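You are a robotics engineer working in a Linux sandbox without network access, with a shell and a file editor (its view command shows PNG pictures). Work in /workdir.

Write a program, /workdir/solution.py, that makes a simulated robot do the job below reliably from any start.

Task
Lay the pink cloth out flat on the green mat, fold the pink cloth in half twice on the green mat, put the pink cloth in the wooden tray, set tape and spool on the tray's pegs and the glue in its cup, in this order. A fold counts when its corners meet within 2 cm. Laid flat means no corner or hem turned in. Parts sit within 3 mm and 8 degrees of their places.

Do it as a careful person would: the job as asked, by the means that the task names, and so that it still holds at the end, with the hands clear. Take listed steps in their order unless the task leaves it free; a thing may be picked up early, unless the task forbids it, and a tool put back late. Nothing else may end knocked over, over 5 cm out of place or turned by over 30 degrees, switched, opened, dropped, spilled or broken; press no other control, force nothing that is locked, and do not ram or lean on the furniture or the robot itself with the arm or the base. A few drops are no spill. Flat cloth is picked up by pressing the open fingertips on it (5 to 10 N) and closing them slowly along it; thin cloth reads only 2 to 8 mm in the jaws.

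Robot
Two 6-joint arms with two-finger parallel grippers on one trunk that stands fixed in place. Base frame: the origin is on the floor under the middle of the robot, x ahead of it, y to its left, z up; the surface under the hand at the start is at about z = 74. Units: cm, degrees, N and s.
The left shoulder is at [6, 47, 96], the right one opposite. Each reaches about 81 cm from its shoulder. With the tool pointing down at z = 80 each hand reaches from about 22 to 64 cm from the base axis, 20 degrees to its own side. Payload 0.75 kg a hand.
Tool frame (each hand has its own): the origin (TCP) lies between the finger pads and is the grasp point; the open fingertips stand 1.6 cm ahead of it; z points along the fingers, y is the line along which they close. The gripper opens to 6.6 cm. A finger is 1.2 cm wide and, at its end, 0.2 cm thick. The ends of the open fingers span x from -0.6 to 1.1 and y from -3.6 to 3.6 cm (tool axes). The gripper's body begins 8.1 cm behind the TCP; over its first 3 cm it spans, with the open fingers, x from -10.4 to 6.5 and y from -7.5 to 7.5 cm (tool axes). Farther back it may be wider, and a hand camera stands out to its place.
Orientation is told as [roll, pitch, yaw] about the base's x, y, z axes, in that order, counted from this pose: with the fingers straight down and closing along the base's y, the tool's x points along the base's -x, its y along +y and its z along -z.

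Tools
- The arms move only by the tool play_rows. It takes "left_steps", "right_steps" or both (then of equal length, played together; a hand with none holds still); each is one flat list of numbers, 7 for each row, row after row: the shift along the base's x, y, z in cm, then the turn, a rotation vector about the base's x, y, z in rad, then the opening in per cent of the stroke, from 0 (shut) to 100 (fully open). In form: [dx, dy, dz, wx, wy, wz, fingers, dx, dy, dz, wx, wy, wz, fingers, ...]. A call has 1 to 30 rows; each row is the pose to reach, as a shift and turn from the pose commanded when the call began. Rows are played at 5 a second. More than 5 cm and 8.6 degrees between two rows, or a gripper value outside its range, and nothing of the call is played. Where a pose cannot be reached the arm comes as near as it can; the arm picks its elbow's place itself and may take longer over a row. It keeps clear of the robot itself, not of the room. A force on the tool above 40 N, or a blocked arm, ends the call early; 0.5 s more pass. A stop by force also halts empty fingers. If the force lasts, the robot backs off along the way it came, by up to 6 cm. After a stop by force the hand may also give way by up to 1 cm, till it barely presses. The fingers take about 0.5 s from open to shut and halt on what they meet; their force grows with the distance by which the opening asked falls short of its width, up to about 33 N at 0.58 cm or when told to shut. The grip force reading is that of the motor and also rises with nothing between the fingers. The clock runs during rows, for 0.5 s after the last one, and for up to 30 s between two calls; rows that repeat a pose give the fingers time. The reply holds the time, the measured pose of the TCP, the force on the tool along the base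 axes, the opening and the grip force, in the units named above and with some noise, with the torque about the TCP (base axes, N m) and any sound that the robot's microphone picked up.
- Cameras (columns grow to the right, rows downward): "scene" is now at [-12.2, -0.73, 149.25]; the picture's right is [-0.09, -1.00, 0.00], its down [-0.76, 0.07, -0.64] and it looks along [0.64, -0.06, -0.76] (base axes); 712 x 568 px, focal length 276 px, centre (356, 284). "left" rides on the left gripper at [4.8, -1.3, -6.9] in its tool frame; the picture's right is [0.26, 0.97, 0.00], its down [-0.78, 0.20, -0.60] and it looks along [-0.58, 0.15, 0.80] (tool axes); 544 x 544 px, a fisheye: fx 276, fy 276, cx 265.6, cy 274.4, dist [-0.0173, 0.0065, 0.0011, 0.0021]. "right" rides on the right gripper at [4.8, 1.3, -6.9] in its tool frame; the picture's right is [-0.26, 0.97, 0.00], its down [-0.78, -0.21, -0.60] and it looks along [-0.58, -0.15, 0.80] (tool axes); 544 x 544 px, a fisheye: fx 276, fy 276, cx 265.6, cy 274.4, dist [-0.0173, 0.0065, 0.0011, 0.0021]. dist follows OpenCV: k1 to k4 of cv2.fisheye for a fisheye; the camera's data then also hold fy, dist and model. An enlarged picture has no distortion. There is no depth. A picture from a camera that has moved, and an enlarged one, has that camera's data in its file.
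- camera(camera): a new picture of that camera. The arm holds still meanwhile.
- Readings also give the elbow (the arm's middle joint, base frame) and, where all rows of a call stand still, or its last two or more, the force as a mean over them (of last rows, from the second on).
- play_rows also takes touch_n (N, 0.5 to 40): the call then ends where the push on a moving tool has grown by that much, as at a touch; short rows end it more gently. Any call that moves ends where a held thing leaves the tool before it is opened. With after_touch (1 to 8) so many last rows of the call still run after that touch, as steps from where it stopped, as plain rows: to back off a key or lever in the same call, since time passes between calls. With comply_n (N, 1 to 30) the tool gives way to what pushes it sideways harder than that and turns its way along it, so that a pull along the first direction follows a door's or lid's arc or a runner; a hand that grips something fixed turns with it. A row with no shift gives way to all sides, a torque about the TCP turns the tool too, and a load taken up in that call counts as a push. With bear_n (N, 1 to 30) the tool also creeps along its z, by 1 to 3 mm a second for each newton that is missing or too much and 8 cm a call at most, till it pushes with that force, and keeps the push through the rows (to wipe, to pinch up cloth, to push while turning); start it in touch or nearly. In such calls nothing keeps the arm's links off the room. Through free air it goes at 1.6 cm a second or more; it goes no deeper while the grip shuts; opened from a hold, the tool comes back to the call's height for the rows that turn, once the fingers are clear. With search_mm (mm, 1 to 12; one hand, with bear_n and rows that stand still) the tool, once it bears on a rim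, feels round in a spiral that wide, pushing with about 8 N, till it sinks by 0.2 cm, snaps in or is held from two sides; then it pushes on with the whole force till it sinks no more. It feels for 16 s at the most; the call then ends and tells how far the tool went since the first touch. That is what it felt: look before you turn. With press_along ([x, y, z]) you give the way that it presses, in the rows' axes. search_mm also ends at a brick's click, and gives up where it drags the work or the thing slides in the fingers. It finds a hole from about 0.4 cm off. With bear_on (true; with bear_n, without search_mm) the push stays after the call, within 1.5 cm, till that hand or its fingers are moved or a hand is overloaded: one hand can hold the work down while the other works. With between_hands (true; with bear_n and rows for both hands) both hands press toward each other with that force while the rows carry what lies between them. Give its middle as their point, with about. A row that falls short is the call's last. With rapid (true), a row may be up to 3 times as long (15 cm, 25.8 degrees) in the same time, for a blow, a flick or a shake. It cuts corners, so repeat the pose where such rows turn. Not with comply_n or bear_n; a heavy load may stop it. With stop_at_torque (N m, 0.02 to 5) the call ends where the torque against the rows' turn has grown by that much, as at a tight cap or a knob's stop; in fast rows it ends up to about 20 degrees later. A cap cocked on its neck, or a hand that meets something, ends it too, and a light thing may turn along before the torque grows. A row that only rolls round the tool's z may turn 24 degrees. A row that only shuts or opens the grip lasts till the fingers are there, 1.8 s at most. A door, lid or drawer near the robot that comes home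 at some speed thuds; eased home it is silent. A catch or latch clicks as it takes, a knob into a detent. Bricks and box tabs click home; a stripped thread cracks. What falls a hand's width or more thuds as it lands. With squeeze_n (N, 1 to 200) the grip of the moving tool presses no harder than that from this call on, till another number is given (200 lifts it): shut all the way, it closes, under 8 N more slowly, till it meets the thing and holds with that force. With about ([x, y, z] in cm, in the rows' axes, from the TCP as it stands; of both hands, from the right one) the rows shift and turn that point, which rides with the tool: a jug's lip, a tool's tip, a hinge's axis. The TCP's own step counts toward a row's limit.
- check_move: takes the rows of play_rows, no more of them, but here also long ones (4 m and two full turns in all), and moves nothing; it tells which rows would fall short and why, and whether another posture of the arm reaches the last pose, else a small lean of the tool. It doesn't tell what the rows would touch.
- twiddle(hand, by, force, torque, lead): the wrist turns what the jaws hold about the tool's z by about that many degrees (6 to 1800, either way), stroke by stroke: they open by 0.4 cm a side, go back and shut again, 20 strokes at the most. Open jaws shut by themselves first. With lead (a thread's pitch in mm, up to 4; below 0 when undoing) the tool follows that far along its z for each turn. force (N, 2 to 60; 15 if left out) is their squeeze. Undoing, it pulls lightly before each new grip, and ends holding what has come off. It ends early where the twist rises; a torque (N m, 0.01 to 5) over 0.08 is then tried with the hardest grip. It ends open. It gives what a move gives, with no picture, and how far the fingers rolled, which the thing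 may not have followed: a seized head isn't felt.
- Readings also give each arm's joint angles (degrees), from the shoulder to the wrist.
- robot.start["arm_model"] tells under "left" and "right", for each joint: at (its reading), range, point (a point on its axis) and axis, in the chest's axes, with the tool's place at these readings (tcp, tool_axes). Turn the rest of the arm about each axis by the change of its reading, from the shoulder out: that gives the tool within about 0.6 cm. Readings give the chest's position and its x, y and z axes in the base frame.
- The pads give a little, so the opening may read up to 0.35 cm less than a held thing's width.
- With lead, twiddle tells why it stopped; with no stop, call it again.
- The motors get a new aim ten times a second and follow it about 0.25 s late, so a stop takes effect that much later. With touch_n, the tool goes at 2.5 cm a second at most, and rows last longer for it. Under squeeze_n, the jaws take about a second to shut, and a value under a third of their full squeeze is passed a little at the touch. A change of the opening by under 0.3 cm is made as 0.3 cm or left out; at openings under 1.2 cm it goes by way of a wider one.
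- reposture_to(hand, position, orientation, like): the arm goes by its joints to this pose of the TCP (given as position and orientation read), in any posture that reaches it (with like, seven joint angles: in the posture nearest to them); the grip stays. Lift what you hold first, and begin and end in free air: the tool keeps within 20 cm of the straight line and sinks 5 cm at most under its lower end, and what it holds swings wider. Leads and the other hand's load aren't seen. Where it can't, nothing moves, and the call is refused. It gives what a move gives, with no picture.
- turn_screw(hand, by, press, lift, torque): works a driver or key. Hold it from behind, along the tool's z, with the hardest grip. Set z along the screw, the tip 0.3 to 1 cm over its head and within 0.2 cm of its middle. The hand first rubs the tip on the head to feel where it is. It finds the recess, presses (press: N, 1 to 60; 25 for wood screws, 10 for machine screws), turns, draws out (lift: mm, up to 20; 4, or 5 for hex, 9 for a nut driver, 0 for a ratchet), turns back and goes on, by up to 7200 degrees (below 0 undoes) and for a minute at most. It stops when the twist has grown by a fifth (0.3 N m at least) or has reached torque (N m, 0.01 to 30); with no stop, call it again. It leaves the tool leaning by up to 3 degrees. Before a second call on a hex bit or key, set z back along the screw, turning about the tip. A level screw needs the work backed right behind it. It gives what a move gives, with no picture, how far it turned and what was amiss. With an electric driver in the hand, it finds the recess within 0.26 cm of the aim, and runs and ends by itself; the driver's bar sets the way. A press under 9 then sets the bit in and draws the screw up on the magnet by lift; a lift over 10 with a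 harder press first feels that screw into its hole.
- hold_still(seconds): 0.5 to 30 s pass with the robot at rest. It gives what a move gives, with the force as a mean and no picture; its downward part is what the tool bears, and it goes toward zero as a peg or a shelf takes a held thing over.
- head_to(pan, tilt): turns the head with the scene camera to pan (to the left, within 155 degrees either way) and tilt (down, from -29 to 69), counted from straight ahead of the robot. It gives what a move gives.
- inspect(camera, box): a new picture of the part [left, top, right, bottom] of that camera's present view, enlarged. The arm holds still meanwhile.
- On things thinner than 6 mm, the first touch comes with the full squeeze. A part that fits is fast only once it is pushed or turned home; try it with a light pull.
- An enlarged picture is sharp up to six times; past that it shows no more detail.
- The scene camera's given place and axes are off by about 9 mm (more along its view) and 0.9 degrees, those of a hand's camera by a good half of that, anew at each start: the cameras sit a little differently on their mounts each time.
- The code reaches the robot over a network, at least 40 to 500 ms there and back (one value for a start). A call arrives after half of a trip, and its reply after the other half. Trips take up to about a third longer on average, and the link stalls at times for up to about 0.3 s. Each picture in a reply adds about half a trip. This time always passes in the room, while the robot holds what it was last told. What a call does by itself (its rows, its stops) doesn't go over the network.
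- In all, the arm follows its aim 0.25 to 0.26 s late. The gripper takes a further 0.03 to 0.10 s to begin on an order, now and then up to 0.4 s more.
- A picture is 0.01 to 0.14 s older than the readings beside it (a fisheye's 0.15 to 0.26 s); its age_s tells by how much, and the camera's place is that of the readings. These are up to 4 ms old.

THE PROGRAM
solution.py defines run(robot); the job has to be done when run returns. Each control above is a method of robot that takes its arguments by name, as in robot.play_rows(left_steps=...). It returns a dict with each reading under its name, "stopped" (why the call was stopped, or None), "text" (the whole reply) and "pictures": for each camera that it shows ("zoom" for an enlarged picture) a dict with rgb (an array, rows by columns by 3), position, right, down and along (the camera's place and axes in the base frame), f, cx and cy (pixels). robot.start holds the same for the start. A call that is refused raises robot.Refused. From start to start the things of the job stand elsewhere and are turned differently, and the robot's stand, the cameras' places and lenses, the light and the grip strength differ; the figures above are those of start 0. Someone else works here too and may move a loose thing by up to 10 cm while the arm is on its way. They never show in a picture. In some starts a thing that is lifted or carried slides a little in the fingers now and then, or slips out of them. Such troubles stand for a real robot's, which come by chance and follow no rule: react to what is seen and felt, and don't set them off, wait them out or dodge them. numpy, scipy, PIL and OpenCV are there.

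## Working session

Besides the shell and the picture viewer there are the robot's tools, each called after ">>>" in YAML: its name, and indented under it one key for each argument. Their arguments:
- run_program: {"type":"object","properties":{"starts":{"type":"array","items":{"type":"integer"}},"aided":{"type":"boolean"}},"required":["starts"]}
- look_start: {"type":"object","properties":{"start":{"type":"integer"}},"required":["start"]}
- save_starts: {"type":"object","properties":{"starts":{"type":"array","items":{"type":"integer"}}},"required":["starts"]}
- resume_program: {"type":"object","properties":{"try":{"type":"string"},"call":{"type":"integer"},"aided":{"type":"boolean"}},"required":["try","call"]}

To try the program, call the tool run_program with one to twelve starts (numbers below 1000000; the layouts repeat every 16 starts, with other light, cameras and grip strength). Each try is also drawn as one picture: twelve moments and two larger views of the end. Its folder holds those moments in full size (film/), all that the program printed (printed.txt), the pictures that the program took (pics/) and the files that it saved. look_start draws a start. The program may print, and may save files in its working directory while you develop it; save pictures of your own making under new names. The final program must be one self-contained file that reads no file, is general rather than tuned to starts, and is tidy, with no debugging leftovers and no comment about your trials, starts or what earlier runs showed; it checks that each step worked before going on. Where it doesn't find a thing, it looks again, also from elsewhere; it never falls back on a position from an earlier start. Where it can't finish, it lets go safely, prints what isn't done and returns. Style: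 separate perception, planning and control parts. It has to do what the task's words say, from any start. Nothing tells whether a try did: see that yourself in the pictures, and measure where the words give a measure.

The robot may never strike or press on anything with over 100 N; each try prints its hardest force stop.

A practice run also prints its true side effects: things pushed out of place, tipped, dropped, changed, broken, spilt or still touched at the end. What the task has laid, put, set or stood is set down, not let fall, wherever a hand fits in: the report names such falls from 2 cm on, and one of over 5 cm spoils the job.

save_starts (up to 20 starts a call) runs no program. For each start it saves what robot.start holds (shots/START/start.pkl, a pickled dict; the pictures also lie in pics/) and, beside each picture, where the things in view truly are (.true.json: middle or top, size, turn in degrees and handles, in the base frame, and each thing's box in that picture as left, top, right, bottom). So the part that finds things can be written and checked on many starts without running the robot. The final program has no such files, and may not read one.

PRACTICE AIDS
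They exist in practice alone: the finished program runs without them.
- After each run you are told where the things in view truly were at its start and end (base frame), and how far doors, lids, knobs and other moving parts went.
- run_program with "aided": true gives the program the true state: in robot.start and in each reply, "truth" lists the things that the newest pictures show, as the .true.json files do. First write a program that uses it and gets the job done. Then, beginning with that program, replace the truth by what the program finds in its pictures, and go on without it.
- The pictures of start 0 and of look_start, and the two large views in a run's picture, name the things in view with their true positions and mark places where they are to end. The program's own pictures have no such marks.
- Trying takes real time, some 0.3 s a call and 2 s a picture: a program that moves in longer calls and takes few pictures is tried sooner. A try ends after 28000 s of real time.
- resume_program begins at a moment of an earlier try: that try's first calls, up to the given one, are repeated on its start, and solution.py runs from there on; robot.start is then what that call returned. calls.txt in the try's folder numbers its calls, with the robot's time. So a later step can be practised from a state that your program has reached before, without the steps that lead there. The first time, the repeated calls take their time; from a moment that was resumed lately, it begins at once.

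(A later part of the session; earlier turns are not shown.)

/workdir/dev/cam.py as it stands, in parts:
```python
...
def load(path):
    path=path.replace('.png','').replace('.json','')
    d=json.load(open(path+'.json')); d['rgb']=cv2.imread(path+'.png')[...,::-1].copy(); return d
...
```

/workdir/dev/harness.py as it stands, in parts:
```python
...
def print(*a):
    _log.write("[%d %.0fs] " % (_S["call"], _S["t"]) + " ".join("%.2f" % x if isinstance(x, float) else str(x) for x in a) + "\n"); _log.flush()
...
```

```bash
cd /workdir; for s in 0 1 2; do echo "== $s"; cut -c1-260 runs/006_start$s/log.txt; ls runs/006_start$s/d*.jpg | wc -l; done
```

```text
== 0
[15 20s] calibrated Frame(origin=array([47.6, -9.4]), yaw=0.0) [-1.4  0.6] [4, 4]
[17 26s]   look d001_scene.jpg area 321 [[37.5, 38.9, 75.9], [41.9, 29.7, 75.0], [42.6, 21.3, 76.7], [56.2, 37.4, 74.1]] 0.23
[21 40s]   pinch left d002_hand.jpg [40.9 39.2] head -9 tilt 0 err [ 0.5 -0.1 -0.1] roll 0.2 w 0.57 F [-2.0, 0.4, 10.0]
[22 41s]   take left [36.8 38.9] ang 103 -> True 0.30
[25 52s]   look d003_scene.jpg area 389 [[37.2, 33.9, 76.6], [38.0, 19.7, 74.0], [39.7, -1.8, 74.3], [40.0, 3.6, 75.4]] 0.27
[25 52s] trail 31.30
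[28 57s]   look d004_scene.jpg area 404 [[37.0, 34.2, 74.1], [38.0, 19.7, 74.0], [39.7, -1.8, 74.3], [40.0, 3.6, 75.4]] 0.30
[33 74s]   pinch right d005_hand.jpg [37.9  2.1] head 99 tilt 4 err [0.4 0.9 0.1] roll -1.5 w 0.30 F [-2.0, -3.4, 8.4]
[34 75s]   take right [38.6 -1. ] ang 113 -> True 0.30
[37 84s]   look d006_scene.jpg area 444 [[45.0, -1.3, 74.3], [32.7, -5.3, 74.3], [34.2, -34.5, 79.9], [41.2, -25.6, 74.3]] 0.32
[37 84s] trail 34.03
[40 90s]   look d007_scene.jpg area 441 [[45.0, -1.3, 74.3], [32.7, -5.3, 74.3], [35.0, -35.5, 75.0], [41.2, -25.6, 74.3]] 0.35
[45 107s]   pinch left d008_hand.jpg [40.7  0.2] head -136 tilt 8 err [ 0.2 -1.1  0.4] roll 2.1 w 0.49 F [0.7, 0.4, 9.4]
[46 108s]   take left [43.9  2.9] ang 97 -> True 0.23
[49 117s]   look d009_scene.jpg area 321 [[37.7, 32.4, 75.4], [32.9, 17.0, 74.4], [35.5, -3.0, 75.1], [33.7, 1.9, 75.7]] 0.23
[49 117s] trail 32.16
[52 123s]   look d010_scene.jpg area 327 [[36.1, 32.2, 74.1], [32.9, 17.0, 74.3], [35.5, -2.9, 75.1], [33.7, 2.0, 75.7]] 0.26
[57 134s]   pinch right d011_hand.jpg [37.2  2.6] head 60 tilt 2 err [-0.3  0.9  0.2] roll 0.8 w 0.30 F [-0.4, 3.1, 8.1]
[58 136s]   take right [35.1 -1.9] ang 63 -> True 0.30
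[59 136s]   look d012_scene.jpg area 251 [[36.1, 31.9, 74.1], [32.8, 16.5, 74.4], [35.5, -2.8, 78.0], [36.2, 0.4, 74.7]] 0.23
[61 142s]   take left [45.7  8.7] ang 58 -> False 6.57
[63 149s]   look d014_scene.jpg area 245 [[36.6, 31.2, 74.1], [32.9, 16.4, 74.4], [35.4, -3.2, 77.9], [36.0, -0.1, 74.6]] 0.24
[70 164s]   pinch left d015_hand.jpg [39.7 12.3] head 74 tilt 0 err [ 0.6 -0.3 15.9] roll 1.1 w 0.00 F [0.6, -1.2, 8.4]
[74 169s]   take left [45.1  8.3] ang 54 -> False 6.54
[77 171s]   look d016_scene.jpg area 264 [[37.0, 31.1, 74.1], [32.9, 16.4, 74.4], [36.7, -4.2, 78.0], [37.6, -1.1, 74.6]] 0.25
[82 176s]   pinch left d017_hand.jpg [33.8 13. ] head 21 tilt 0 err [ 6.8 -0.4 15.8] roll 0.7 w 5.97 F [-0.3, 2.8, 7.8]
[86 182s]   take left [32.8 12.7] ang 155 -> False 6.50
[88 183s]   look d018_scene.jpg area 268 [[37.0, 31.1, 74.1], [32.9, 16.4, 74.4], [36.7, -4.2, 78.0], [37.7, -1.2, 74.6]] 0.25
[93 188s]   pinch left d019_hand.jpg [33.3 13.3] head 41 tilt 0 err [ 7.5 -0.4 15.7] roll 0.6 w 5.93 F [-1.7, 3.4, 7.0]
[97 194s]   take left [32.8 12.6] ang 155 -> False 6.50
[98 195s] Traceback (most recent call last):
  File "solution.py", line 938, in run
    try: _run(_Robot(robot))
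         ~~~~^^^^^^^^^^^^^^^
  File "solution.py", line 865, in run
    rig=Rig(robot); rig.calibrate(); ClothWork(rig).spread()
                                     ~~~~~~~~~~~~~~~~~~~~~^^
  File "solution.py", line 854, in spread
    self.take_some(picker, side_corner)
    ~~~~~~~~~~~~~~^^^^^^^^^^^^^^^^^^^^^
  File "solution.py", line 795, in take_some
    raise Trouble("no corner could be pinched")
<run_path>.Trouble: no corner could be pinched

[98 195s] real time 668
19
== 1
[15 17s] calibrated Frame(origin=array([43.8, -4.3]), yaw=0.9835183355217225) [-0.2  0.7] [4, 4]
[17 21s]   look d001_scene.jpg area 349 [[35.0, 41.4, 74.1], [40.2, 32.4, 77.1], [40.0, 25.0, 74.1], [53.9, 41.6, 74.1]] 0.23
[21 34s]   pinch left d002_hand.jpg [43.4 27.2] head 24 tilt 0 err [0.7 0.  0. ] roll -0.8 w 0.25 F [-4.1, 3.1, 9.4]
[22 35s]   take left [38.9 25.3] ang 81 -> True 0.24
[25 45s]   look d003_scene.jpg area 404 [[31.6, -8.8, 74.4], [36.0, 1.0, 74.3], [36.6, 33.3, 80.1], [35.5, 3.2, 74.4]] 0.33
[25 45s] trail 40.79
[26 45s]   look d004_scene.jpg area 404 [[31.6, -8.8, 74.4], [36.0, 1.0, 74.3], [36.5, 33.3, 80.1], [35.5, 3.2, 74.4]] 0.33
[32 64s]   pinch right d005_hand.jpg [43.2  1.3] head 186 tilt -14 err [0.9 0.6 0.3] roll -0.7 w 0.55 F [-5.1, -9.0, 9.3]
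[33 65s]   take right [47.8  2.3] ang 132 -> True 0.18
[35 72s]   pair (26.599373327616146, 29.0, -5.0, 25.0, 54.0) [[-9.9, 7.4, 2.8], [-9.8, -5.4, 2.5]] [0.24, 0.18]
[36 72s]   look d006_scene.jpg area 582 [[37.2, -22.2, 74.3], [47.6, -19.7, 74.3], [55.0, 12.0, 76.7], [33.7, -5.4, 74.3]] 0.48
[39 80s]   look d007_scene.jpg area 604 [[37.1, -22.3, 74.3], [47.7, -19.6, 74.3], [55.0, 12.0, 76.7], [33.7, -5.4, 74.3]] 0.49
[43 89s]   pinch right d008_hand.jpg [32.5 -6.1] head -8 tilt 0 err [0.5 0.5 0.3] roll 1.2 w 0.50 F [-1.9, -2.2, 13.6]
[44 90s]   take right [31.  -6.1] ang 151 -> True 0.15
[46 98s]   pair (24.35051320498817, 31.0, -2.0, 60.0, 31.0) [[0.3, -0.8, 2.0], [1.4, 1.7, 2.2]] [0.24, 0.15]
[47 98s]   look d009_scene.jpg area 628 [[54.5, -24.0, 74.3], [56.1, 8.1, 75.9], [27.4, 13.4, 78.0], [30.0, -15.6, 75.1]] 0.74
[50 104s]   look d010_scene.jpg area 963 [[54.5, -24.0, 74.3], [56.1, 8.1, 75.9], [27.1, 14.7, 75.2], [28.0, -14.9, 74.3]] 0.80
[50 104s] real time 308
10
== 2
[15 19s] calibrated Frame(origin=array([48.9, -9.3]), yaw=0.32008129389150497) [-0.1  0.7] [4, 4]
[17 24s]   look d001_scene.jpg area 390 [[42.0, 41.1, 74.6], [41.3, 31.9, 75.2], [39.2, 21.7, 75.8], [56.8, 34.5, 74.1]] 0.26
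[21 33s]   pinch left d002_hand.jpg [43.2 35.6] head -26 tilt 0 err [0.1 0.3 0.4] roll 0.0 w 1.39 F [1.6, 1.4, 11.0]
[22 34s]   take left [39.6 36.3] ang 80 -> True 0.48
[25 44s]   look d003_scene.jpg area 338 [[35.0, 36.4, 76.2], [33.8, 26.5, 75.5], [32.7, 13.1, 74.4], [42.9, 13.6, 74.1]] 0.25
[25 44s] trail 22.26
[28 49s]   look d004_scene.jpg area 380 [[35.7, 36.8, 75.7], [35.1, 25.7, 74.1], [32.7, 13.1, 74.4], [42.9, 13.6, 74.1]] 0.28
[33 62s]   pinch right d005_hand.jpg [41.7 12.7] head 86 tilt 42 err [-0.3  1.1 -0.3] roll -0.1 w 0.22 F [-6.1, -9.2, 11.4]
[34 62s]   take right [44.9  9.4] ang 115 -> True 0.22
[37 70s]   look d006_scene.jpg area 448 [[42.5, -1.4, 74.3], [31.5, -1.5, 74.3], [45.3, -27.9, 74.3], [36.3, -29.7, 78.0]] 0.39
[37 70s] trail 32.78
[40 76s]   look d007_scene.jpg area 492 [[42.5, -1.5, 74.3], [31.5, -1.5, 74.3], [45.3, -27.9, 74.3], [34.3, -32.1, 75.2]] 0.41
[45 86s]   pinch left d008_hand.jpg [29.6 -0.1] head -81 tilt 0 err [ 0.1 -0.3  0.3] roll -0.5 w 0.14 F [-3.0, 4.4, 6.9]
[46 87s]   take left [29.   1.9] ang 132 -> True 0.14
[49 96s]   look d009_scene.jpg area 438 [[35.2, 15.2, 74.7], [33.3, 22.2, 76.6], [37.2, -4.5, 74.3], [38.4, -5.1, 74.3]] 0.34
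[49 96s] trail 36.92
[50 96s]   look d010_scene.jpg area 438 [[35.2, 15.2, 74.7], [33.3, 22.2, 76.6], [37.2, -4.5, 74.3], [38.4, -5.1, 74.3]] 0.34
[52 102s]   take right [46.3 13.8] ang 162 -> False 6.59
[54 107s]   look d012_scene.jpg area 439 [[35.2, 15.2, 74.7], [33.2, 22.2, 76.6], [37.2, -4.4, 74.3], [38.4, -5.0, 74.3]] 0.34
[56 113s]   take right [46.3 13.9] ang 161 -> False 6.59
[58 118s]   look d014_scene.jpg area 439 [[35.2, 15.2, 74.7], [33.2, 22.2, 76.6], [37.2, -4.4, 74.3], [38.4, -5.0, 74.3]] 0.34
[63 134s]   pinch right d015_hand.jpg [30.8 -1.5] head 30 tilt 0 err [0.4 0.7 0. ] roll 0.4 w 0.50 F [-1.7, -3.9, 9.3]
[64 135s]   take right [28.7 -0.7] ang 134 -> True 0.24
[66 143s]   pair (29.70991568464965, 29.0, -5.0, 25.0, 54.0) [[-8.3, 5.9, 2.5], [-9.9, -4.2, 0.8]] [0.14, 0.24]
[67 143s]   look d016_scene.jpg area 420 [[37.8, 2.2, 74.3], [46.3, 8.7, 76.8], [49.6, -20.6, 74.3], [53.0, -19.9, 74.2]] 0.32
[70 148s]   look d017_scene.jpg area 442 [[37.9, 2.3, 74.3], [46.3, 8.7, 76.8], [49.5, -20.4, 74.3], [52.9, -19.7, 74.3]] 0.33
[74 158s]   pinch right d018_hand.jpg [42.3  1.6] head 2 tilt 14 err [0.7 0.4 0.3] roll 0.8 w 0.22 F [1.4, -0.4, 9.0]
[75 159s]   take right [37.9  2.8] ang 92 -> True 0.22
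[77 167s]   pair (13.508584073482501, 31.0, -2.0, 60.0, 31.0) [[2.8, -6.2, 1.5], [1.5, 3.0, 2.8]] [0.13, 0.22]
[78 167s]   look d019_scene.jpg area 237 [[27.2, -13.4, 77.7], [29.5, -5.5, 79.0], [57.4, -10.2, 74.6], [55.9, -13.0, 74.3]] 0.39
[81 173s]   look d020_scene.jpg area 479 [[25.5, -12.6, 74.3], [29.1, -6.3, 76.9], [57.4, -10.2, 74.6], [55.9, -13.0, 74.3]] 0.40
[81 173s] real time 532
20
```

```bash
cd /workdir; python3 dev/mont.py /tmp/m.png 6 300 runs/006_start0/d*.jpg; cat dev/mont.py
```

```text
import sys
from PIL import Image, ImageDraw
def mont(files,out,cols=3,w=None):
    ims=[Image.open(f).convert('RGB') for f in files]
    if w: ims=[i.resize((w,int(i.height*w/i.width)),Image.LANCZOS) for i in ims]
    W=max(i.width for i in ims);H=max(i.height for i in ims)
    M=Image.new('RGB',(W*min(cols,len(ims)),H*((len(ims)+cols-1)//cols)))
    for k,(i,f) in enumerate(zip(ims,files)):
        ImageDraw.Draw(i).text((3,3),'/'.join(f.split('/')[-3:]).replace('pics/',''),fill=(255,255,0))
        M.paste(i,((k%cols)*W,(k//cols)*H))
    M.save(out)
if __name__=='__main__':
    mont(sys.argv[4:],sys.argv[1],int(sys.argv[2]),int(sys.argv[3]) or None)
```

View /tmp/m.png

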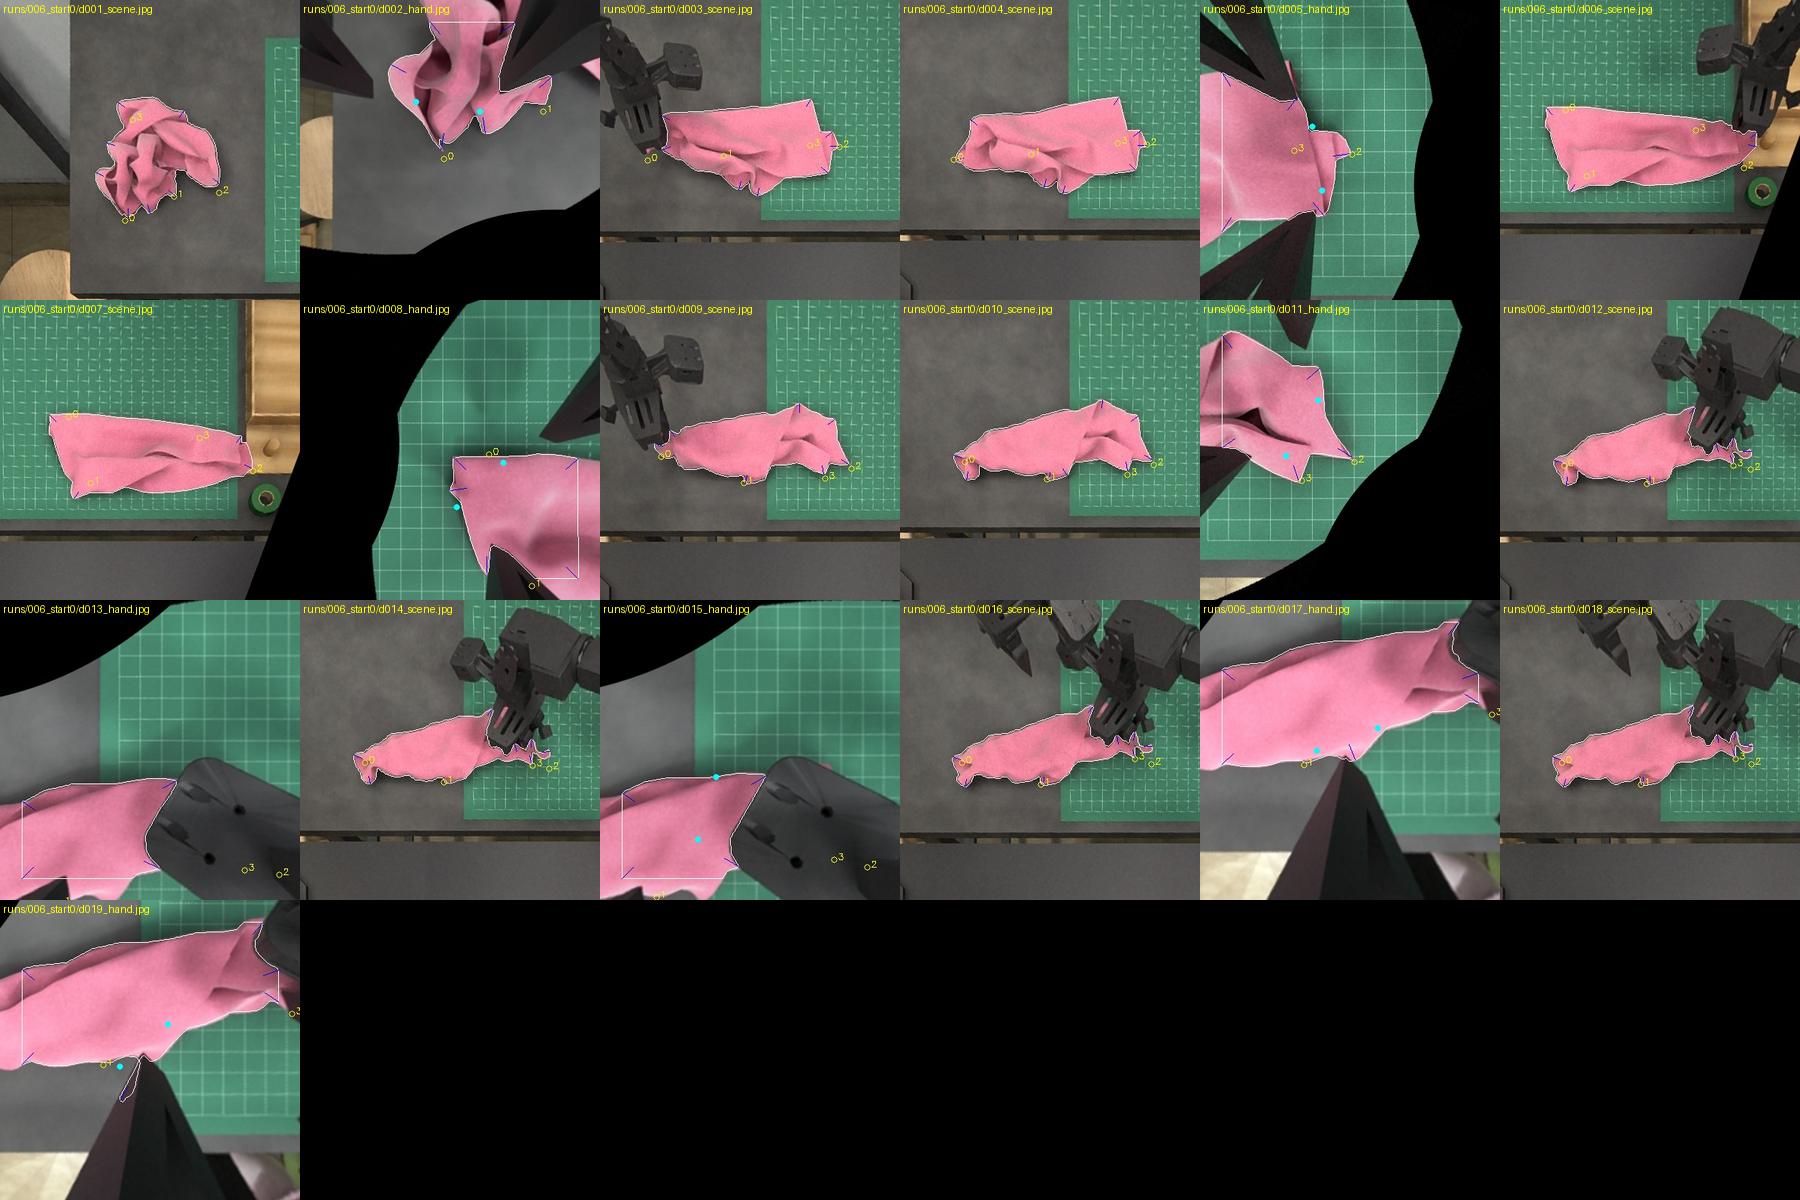

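```bash
cd /workdir; python3 dev/mont.py /tmp/m.png 5 360 runs/006_start1/d*.jpg runs/006_start3/d*.jpg; for s in 3 4 5; do echo "== $s"; cut -c1-200 runs/006_start$s/log.txt | grep -v "^  "; done
```

```text
== 3
[15 20s] calibrated Frame(origin=array([48.1, -9.2]), yaw=0.939192403456417) [-0.9  0.8] [4, 4]
[17 25s]   look d001_scene.jpg area 297 [[46.3, 37.8, 74.1], [49.5, 27.9, 76.2], [46.9, 21.9, 74.4], [62.0, 33.1, 77.7]] 0.19
[21 39s]   pinch left d002_hand.jpg [49.3 32.2] head -23 tilt 0 err [ 0.5 -0.1  0.1] roll 0.3 w 0.76 F [-2.6, 0.3, 8.8]
[22 40s]   take left [44.7 33.5] ang 79 -> True 0.54
[25 50s]   look d003_scene.jpg area 321 [[37.0, 36.2, 76.7], [34.2, 29.3, 74.1], [33.7, 4.3, 74.3], [44.3, 12.2, 74.3]] 0.26
[25 50s] trail 25.61
[28 55s]   look d004_scene.jpg area 408 [[37.6, 37.5, 75.2], [33.4, 29.4, 74.1], [33.5, 4.2, 74.3], [44.3, 12.2, 74.3]] 0.29
[33 67s]   pinch right d005_hand.jpg [34.4  8.5] head 55 tilt 14 err [ 0.5  1.2 -0.2] roll 0.7 w 0.16 F [-5.9, -10.7, 8.3]
[34 68s]   take right [32.5  4.8] ang 87 -> True 0.16
[37 76s]   look d006_scene.jpg area 477 [[37.2, 11.1, 74.3], [33.6, -11.4, 74.3], [35.3, -35.4, 79.4], [38.1, -8.3, 74.3]] 0.39
[37 76s] trail 41.47
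[38 76s]   look d007_scene.jpg area 477 [[37.2, 11.1, 74.3], [33.6, -11.4, 74.3], [35.3, -35.4, 79.4], [38.1, -8.4, 74.3]] 0.39
[40 82s]   take left [26.2 -4.9] ang 153 -> False 6.56
[42 87s]   look d009_scene.jpg area 478 [[37.2, 11.1, 74.3], [33.6, -11.4, 74.3], [35.2, -35.5, 79.2], [38.1, -8.4, 74.3]] 0.39
[44 92s]   take left [26.2 -5.1] ang 153 -> False 6.56
[46 97s]   look d011_scene.jpg area 478 [[37.2, 11.1, 74.3], [33.6, -11.4, 74.3], [35.1, -35.5, 79.1], [38.1, -8.4, 74.3]] 0.39
[52 116s]   pinch left d012_hand.jpg [39.6 -8. ] head -196 tilt -28 err [ 1.3 -0.6  0.4] roll 1.2 w 0.32 F [-1.2, 1.3, 9.2]
[53 118s]   take left [44.2 -5.9] ang 149 -> True 0.26
[55 125s]   pair (19.47386935646438, 29.0, 5.0, 25.0, 54.0) [[-13.4, 7.5, 1.3], [-10.0, -9.3, 2.9]] [0.24, 0.16]
[56 125s]   look d013_scene.jpg area 648 [[41.6, 14.1, 74.2], [27.6, 0.0, 74.7], [54.0, -11.1, 76.4], [55.6, 8.8, 74.3]] 0.52
[60 135s]   look d014_scene.jpg area 673 [[41.7, 14.1, 74.2], [27.6, 0.0, 74.8], [54.1, -11.0, 76.3], [55.5, 8.8, 74.3]] 0.53
[65 149s]   pinch left d015_hand.jpg [28.7  4.4] head 7 tilt 0 err [-0.1 -0.5  0.1] roll -0.6 w 0.12 F [-1.7, 4.8, 8.4]
[66 150s]   take left [26.9  4.6] ang 149 -> True 0.12
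[68 158s]   pair (25.94149327438496, 31.0, -2.0, 60.0, 31.0) [[2.0, -1.3, 3.6], [0.5, 1.4, 2.1]] [0.12, 0.16]
[69 158s]   look d016_scene.jpg area 656 [[58.5, 16.7, 74.2], [27.6, 11.4, 74.3], [26.4, -17.5, 77.7], [57.6, -18.0, 74.3]] 0.78
[72 163s]   look d017_scene.jpg area 969 [[58.5, 16.7, 74.2], [27.4, 11.3, 74.3], [25.8, -18.7, 74.2], [57.6, -18.0, 74.3]] 0.80
[72 163s] real time 549
== 4
[15 16s] calibrated Frame(origin=array([43.1, -5. ]), yaw=0.0) [-0.9  0. ] [4, 4]
[17 21s]   look d001_scene.jpg area 367 [[38.2, 45.6, 74.2], [38.7, 35.5, 74.1], [34.3, 26.9, 74.1], [50.5, 38.9, 74.0]] 0.27
[22 34s]   pinch left d002_hand.jpg [38.  27.5] head 10 tilt 0 err [ 0.3 -0.2 -0. ] roll -0.5 w 0.29 F [-1.8, 1.9, 9.6]
[23 36s]   take left [33.1 26.4] ang 80 -> True 0.22
[26 46s]   look d003_scene.jpg area 402 [[40.0, -9.7, 74.3], [35.2, 4.7, 75.3], [37.6, 33.2, 79.7], [36.7, 6.2, 74.3]] 0.30
[26 46s] trail 39.49
[27 46s]   look d004_scene.jpg area 400 [[40.0, -9.7, 74.3], [35.2, 4.7, 75.3], [37.6, 33.2, 79.7], [36.7, 6.2, 74.3]] 0.30
[32 57s]   pinch right d005_hand.jpg [32.2  9.1] head 24 tilt 16 err [0.5 0.4 0.4] roll -0.2 w 0.00 F [-6.0, -13.2, 8.8]
[34 59s]   take right [29.5  8.6] ang 136 -> False 6.55
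[36 63s]   look d006_scene.jpg area 397 [[40.0, -9.7, 74.3], [35.0, 4.9, 75.1], [37.5, 33.3, 79.5], [36.6, 6.3, 74.3]] 0.30
[41 73s]   pinch right d007_hand.jpg [32.4  9.1] head 21 tilt 18 err [0.8 0.5 0.4] roll 1.3 w 0.00 F [-1.9, -5.3, 6.5]
[43 75s]   take right [29.4  8.8] ang 131 -> False 6.55
[45 79s]   look d008_scene.jpg area 402 [[39.8, -9.4, 74.3], [34.6, 5.9, 74.7], [37.4, 33.4, 79.5], [35.7, 8.7, 74.3]] 0.30
[47 84s]   take right [45.3  7.4] ang 164 -> False 6.55
[49 88s]   look d010_scene.jpg area 402 [[39.8, -9.4, 74.3], [34.6, 5.9, 74.7], [37.4, 33.4, 79.5], [35.7, 8.7, 74.3]] 0.30
[51 94s]   take right [45.3  7.3] ang 164 -> False 6.55
[52 98s] Traceback (most recent call last):
<run_path>.Trouble: no corner could be pinched

[52 98s] real time 284
== 5
[15 20s] calibrated Frame(origin=array([43.4, -4.4]), yaw=0.3237072880500591) [-0.6  0.6] [4, 4]
[17 25s]   look d001_scene.jpg area 379 [[31.1, 45.6, 74.8], [32.3, 35.2, 76.5], [29.1, 24.3, 75.2], [49.7, 37.7, 74.1]] 0.27
[21 34s]   pinch left d002_hand.jpg [31.4 40.4] head -11 tilt 0 err [0.1 0.1 0.1] roll 0.2 w 0.45 F [0.7, 0.8, 13.0]
[22 35s]   take left [29.1 40.2] ang 81 -> True 0.42
[25 45s]   look d003_scene.jpg area 269 [[34.8, 29.3, 74.1], [34.2, 28.6, 75.8], [34.2, 13.5, 74.2], [41.1, 13.0, 74.4]] 0.21
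[25 45s] trail 21.92
[28 50s]   look d004_scene.jpg area 299 [[35.0, 29.6, 74.1], [32.4, 27.6, 75.6], [34.2, 13.5, 74.2], [41.2, 13.0, 74.4]] 0.22
[32 66s]   pinch right d005_hand.jpg [31.7 13.2] head 51 tilt 24 err [0.8 0.5 0.6] roll 0.1 w 0.54 F [1.3, 1.1, 9.0]
[33 67s]   take right [28.9  9.2] ang 74 -> True 0.51
[36 75s]   look d006_scene.jpg area 378 [[35.7, 3.9, 74.3], [40.9, -8.2, 74.3], [34.9, -28.9, 76.5], [39.7, -23.6, 74.6]] 0.33
[36 75s] trail 34.20
[39 80s]   look d007_scene.jpg area 417 [[35.7, 3.9, 74.3], [40.9, -8.2, 74.3], [34.9, -30.1, 74.6], [39.7, -23.4, 74.6]] 0.35
[44 96s]   pinch left d008_hand.jpg [33.6  0.2] head -109 tilt 0 err [-0.2 -0.6  0.2] roll 0.2 w 0.22 F [-0.3, 1.4, 8.9]
[45 97s]   take left [34.7  4.1] ang 87 -> True 0.22
[48 107s]   look d009_scene.jpg area 418 [[35.1, 33.9, 80.0], [36.1, 4.4, 74.3], [32.9, -11.7, 74.3], [44.2, 7.3, 74.5]] 0.34
[48 107s] trail 41.37
[49 107s]   look d010_scene.jpg area 419 [[35.1, 33.9, 80.0], [36.1, 4.4, 74.3], [32.9, -11.7, 74.3], [44.2, 7.3, 74.5]] 0.34
[54 128s]   pinch right d011_hand.jpg [42.3  6.5] head 26 tilt 24 err [1.4 0.7 0.5] roll 1.3 w 0.13 F [5.3, 7.2, 8.4]
[55 129s]   take right [45.7  5.6] ang 145 -> True 0.10
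[57 137s]   pair (21.827948238491903, 29.0, -5.0, 25.0, 54.0) [[-11.3, 8.7, 3.2], [-10.7, -6.1, 1.5]] [0.22, 0.1]
[58 137s]   look d012_scene.jpg area 278 [[53.8, 10.5, 76.3], [27.6, -0.4, 77.6], [35.8, -7.7, 74.3], [29.9, 2.6, 76.8]] 0.26
[61 142s]   look d013_scene.jpg area 278 [[53.9, 10.4, 76.2], [27.6, -0.3, 77.6], [35.8, -7.7, 74.3], [30.0, 2.7, 76.8]] 0.26
[65 152s]   pinch right d014_hand.jpg [27.7 -3.6] head 13 tilt 0 err [-0.   0.2  0.3] roll 0.4 w 0.26 F [2.3, 5.1, 10.1]
[66 153s]   take right [25.6 -3.9] ang 119 -> True 0.26
[68 162s]   pair (28.00201404710424, 31.0, -2.0, 60.0, 31.0) [[1.7, -1.6, 2.8], [1.2, 1.1, 3.7]] [0.22, 0.26]
[69 162s]   look d015_scene.jpg area 276 [[26.0, 13.2, 78.6], [43.9, -8.2, 74.3], [36.6, -14.9, 76.1], [45.1, -8.4, 74.2]] 0.31
[72 167s]   look d016_scene.jpg area 454 [[24.9, 13.2, 74.3], [43.9, -8.2, 74.3], [38.2, -16.7, 75.0], [45.1, -8.4, 74.3]] 0.39
[72 167s] real time 559
```

View /tmp/m.png

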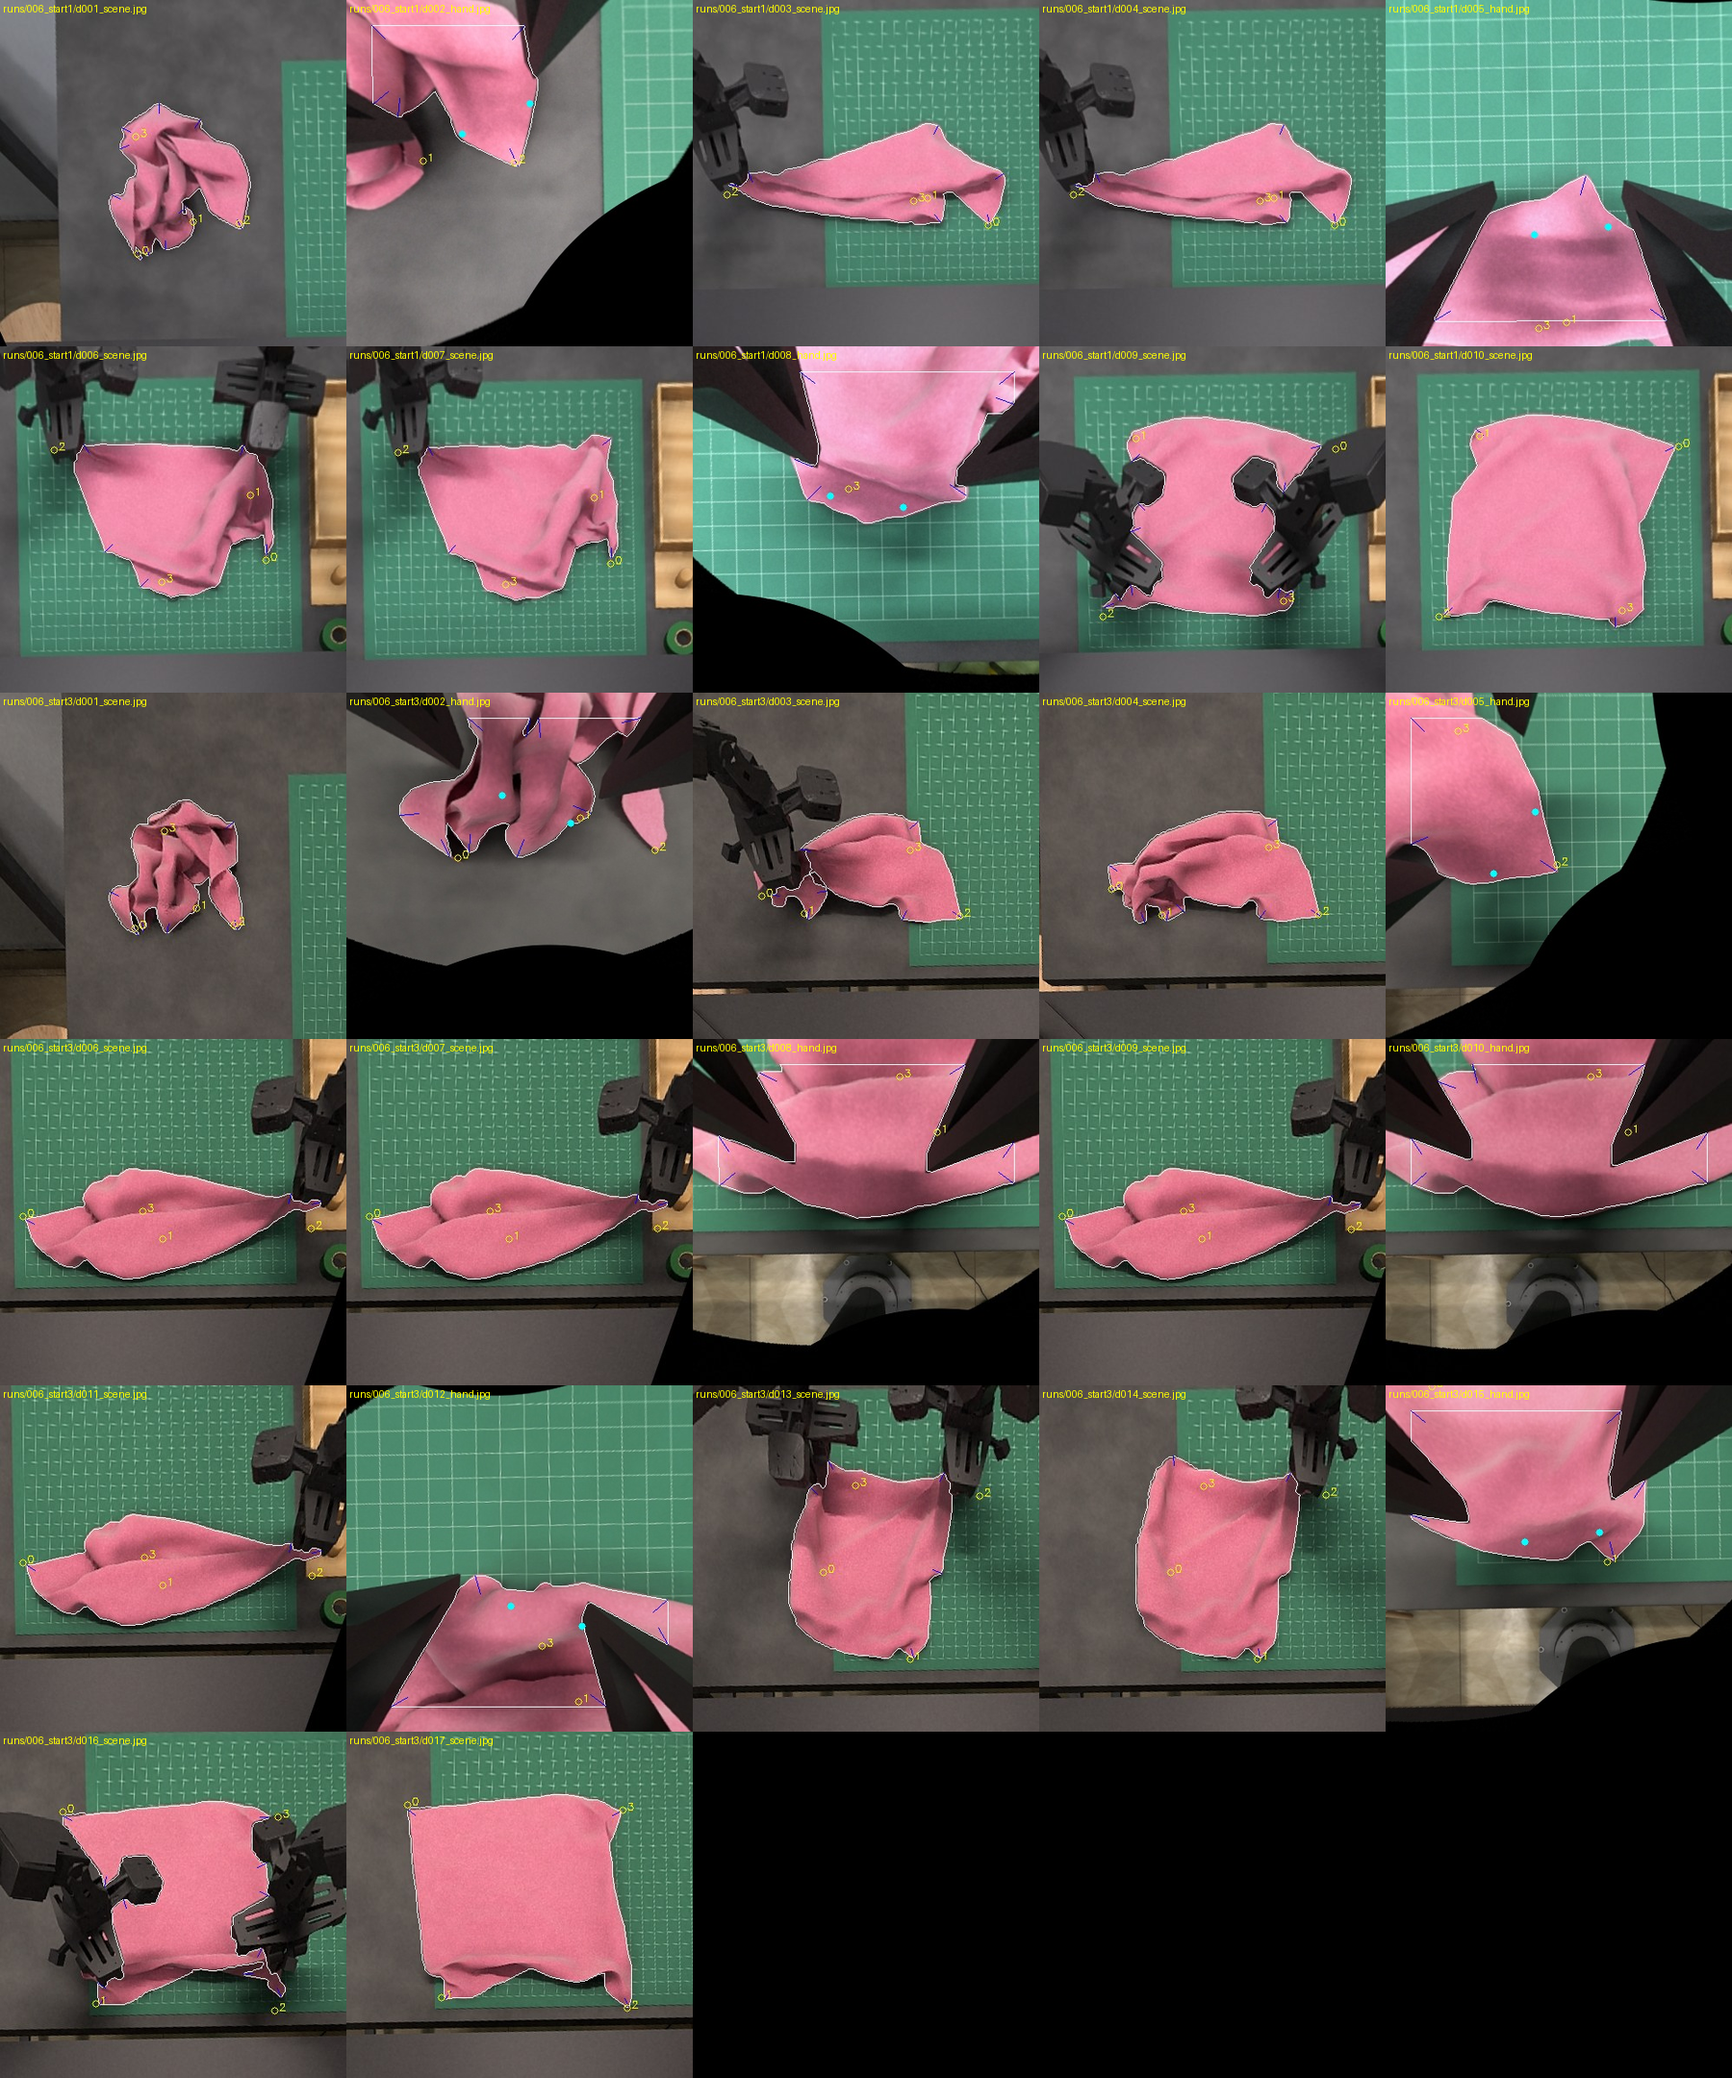

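```bash
cd /workdir; python3 dev/mont.py /tmp/m.png 5 330 runs/006_start4/d00[3578]*.jpg runs/006_start5/d01[0-5]*.jpg; python3 - <<'E'
import json,glob
for s in range(16):
    t=json.load(open(glob.glob(f'shots/{s}/pics/*scene.true.json')[0]))
    t=t if isinstance(t,list) else t.get('things',t)
    for x in t:
        if x['name']=='pink cloth': print(s,{k:v for k,v in x.items() if k not in('name','box')})
E
cat runs/006_start3/calls.txt | sed -n '44,56p' | cut -c1-200
```

```text
0 {'centre': [48.3, 33.6, 76.1], 'corners': [[42.6, 21.3, 76.7], [57.4, 28.1, 74.2], [57.8, 38.6, 76.4], [37.5, 38.9, 75.9]], 'top_z': 80.7, 'own_corners': [[37.5, 38.9, 75.9], [41.9, 29.7, 75.0], [42.6, 21.3, 76.7], [56.2, 37.4, 74.1]], 'lies_open': 0.23}
1 {'centre': [45.9, 35.7, 76.7], 'corners': [[40.0, 25.0, 74.1], [56.3, 30.6, 75.3], [54.9, 43.0, 75.7], [35.0, 41.4, 74.1]], 'top_z': 82.1, 'own_corners': [[35.0, 41.4, 74.1], [40.2, 32.4, 77.1], [40.0, 25.0, 74.1], [53.9, 41.6, 74.1]], 'lies_open': 0.23}
2 {'centre': [48.4, 31.3, 76.6], 'corners': [[52.0, 17.1, 75.6], [58.6, 30.1, 74.1], [45.5, 42.6, 75.7], [39.2, 21.7, 75.8]], 'top_z': 81.6, 'own_corners': [[42.0, 41.1, 74.6], [41.3, 31.9, 75.2], [39.2, 21.7, 75.8], [56.8, 34.5, 74.1]], 'lies_open': 0.26}
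3 {'centre': [55.5, 30.5, 76.4], 'corners': [[46.9, 21.9, 74.4], [62.5, 21.6, 75.7], [63.6, 32.9, 74.4], [48.1, 40.3, 74.3]], 'top_z': 80.9, 'own_corners': [[46.3, 37.8, 74.1], [49.5, 27.9, 76.2], [46.9, 21.9, 74.4], [62.0, 33.1, 77.7]], 'lies_open': 0.19}
4 {'centre': [44.1, 36.0, 76.5], 'corners': [[51.4, 25.9, 74.6], [55.7, 40.4, 74.1], [38.2, 45.6, 74.2], [34.3, 26.9, 74.1]], 'top_z': 82.1, 'own_corners': [[38.2, 45.6, 74.2], [38.7, 35.5, 74.1], [34.3, 26.9, 74.1], [50.5, 38.9, 74.0]], 'lies_open': 0.27}
5 {'centre': [38.0, 35.4, 76.5], 'corners': [[40.7, 21.9, 75.3], [51.5, 37.3, 74.1], [31.1, 45.6, 74.8], [29.1, 24.3, 75.2]], 'top_z': 82.2, 'own_corners': [[31.1, 45.6, 74.8], [32.3, 35.2, 76.5], [29.1, 24.3, 75.2], [49.7, 37.7, 74.1]], 'lies_open': 0.27}
6 {'centre': [49.2, 29.6, 76.6], 'corners': [[40.0, 22.9, 76.0], [62.3, 26.3, 74.9], [58.5, 35.0, 75.5], [41.1, 37.8, 74.1]], 'top_z': 81.8, 'own_corners': [[41.3, 37.7, 74.5], [43.7, 28.7, 74.2], [40.0, 22.9, 76.0], [56.9, 32.6, 74.1]], 'lies_open': 0.23}
7 {'centre': [47.5, 32.1, 76.5], 'corners': [[46.6, 22.0, 74.4], [58.6, 30.6, 74.1], [53.0, 40.3, 75.9], [36.7, 33.5, 74.3]], 'top_z': 81.6, 'own_corners': [[36.7, 33.5, 74.3], [43.6, 27.7, 74.1], [43.6, 23.8, 74.6], [50.9, 37.3, 74.1]], 'lies_open': 0.2}
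8 {'centre': [53.9, 31.2, 76.5], 'corners': [[61.0, 20.6, 74.1], [58.6, 35.4, 75.2], [45.2, 40.0, 74.8], [44.3, 20.4, 75.1]], 'top_z': 81.9, 'own_corners': [[45.2, 40.0, 74.8], [48.9, 30.3, 75.6], [44.3, 20.4, 75.1], [58.6, 35.4, 75.2]], 'lies_open': 0.24}
9 {'centre': [45.2, 39.9, 76.3], 'corners': [[44.0, 29.1, 75.7], [57.5, 33.2, 74.4], [52.4, 50.4, 75.8], [34.9, 45.5, 74.1]], 'top_z': 81.9, 'own_corners': [[34.0, 44.1, 74.2], [43.3, 36.9, 74.1], [43.8, 32.3, 77.2], [51.1, 48.9, 74.1]], 'lies_open': 0.26}
10 {'centre': [56.3, 28.9, 76.4], 'corners': [[50.6, 16.2, 74.1], [64.4, 17.6, 74.6], [69.0, 34.6, 74.2], [45.7, 35.5, 74.3]], 'top_z': 81.1, 'own_corners': [[45.7, 35.5, 74.3], [50.3, 27.9, 75.8], [50.6, 16.2, 74.1], [67.4, 33.9, 74.1]], 'lies_open': 0.28}
11 {'centre': [43.0, 37.2, 76.3], 'corners': [[47.6, 24.8, 74.9], [53.6, 40.4, 74.4], [36.2, 46.3, 74.1], [33.9, 26.6, 74.8]], 'top_z': 81.7, 'own_corners': [[36.2, 46.3, 74.1], [37.0, 36.9, 74.1], [33.9, 26.6, 74.8], [50.1, 39.8, 74.1]], 'lies_open': 0.25}
12 {'centre': [42.6, 32.0, 76.5], 'corners': [[40.0, 21.7, 75.5], [53.9, 28.3, 76.3], [45.8, 38.4, 78.7], [31.5, 36.3, 75.1]], 'top_z': 81.3, 'own_corners': [[31.5, 36.3, 75.1], [39.2, 29.0, 74.1], [38.2, 22.7, 77.0], [45.8, 38.4, 78.7]], 'lies_open': 0.23}
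13 {'centre': [45.5, 39.6, 76.3], 'corners': [[57.1, 33.0, 74.7], [57.8, 44.8, 74.1], [37.2, 48.0, 74.1], [40.5, 31.4, 74.1]], 'top_z': 81.5, 'own_corners': [[35.1, 45.5, 74.1], [41.1, 36.2, 74.1], [40.8, 34.7, 74.1], [56.1, 44.1, 74.1]], 'lies_open': 0.24}
14 {'centre': [46.5, 30.4, 76.5], 'corners': [[43.6, 16.8, 74.1], [58.6, 27.1, 75.0], [53.5, 39.0, 75.1], [34.7, 35.0, 74.9]], 'top_z': 81.6, 'own_corners': [[34.7, 35.0, 74.9], [42.2, 26.0, 74.1], [43.6, 16.8, 74.1], [52.6, 37.8, 74.1]], 'lies_open': 0.27}
15 {'centre': [37.5, 35.7, 76.3], 'corners': [[32.0, 28.0, 74.1], [49.5, 31.7, 75.1], [46.5, 43.8, 74.1], [27.5, 41.8, 74.1]], 'top_z': 81.2, 'own_corners': [[27.5, 41.8, 74.1], [32.5, 32.8, 74.1], [30.8, 29.3, 74.3], [44.0, 41.3, 74.1]], 'lies_open': 0.23}
44 92.4 s camera
45 96.8 s play_rows
46 97.0 s inspect
47 101.3 s play_rows
48 105.5 s play_rows
49 105.7 s camera
50 107.6 s play_rows
51 108.8 s play_rows
52 116.5 s play_rows
53 117.5 s play_rows
54 121.2 s play_rows
55 125.4 s play_rows
56 125.6 s inspect
```

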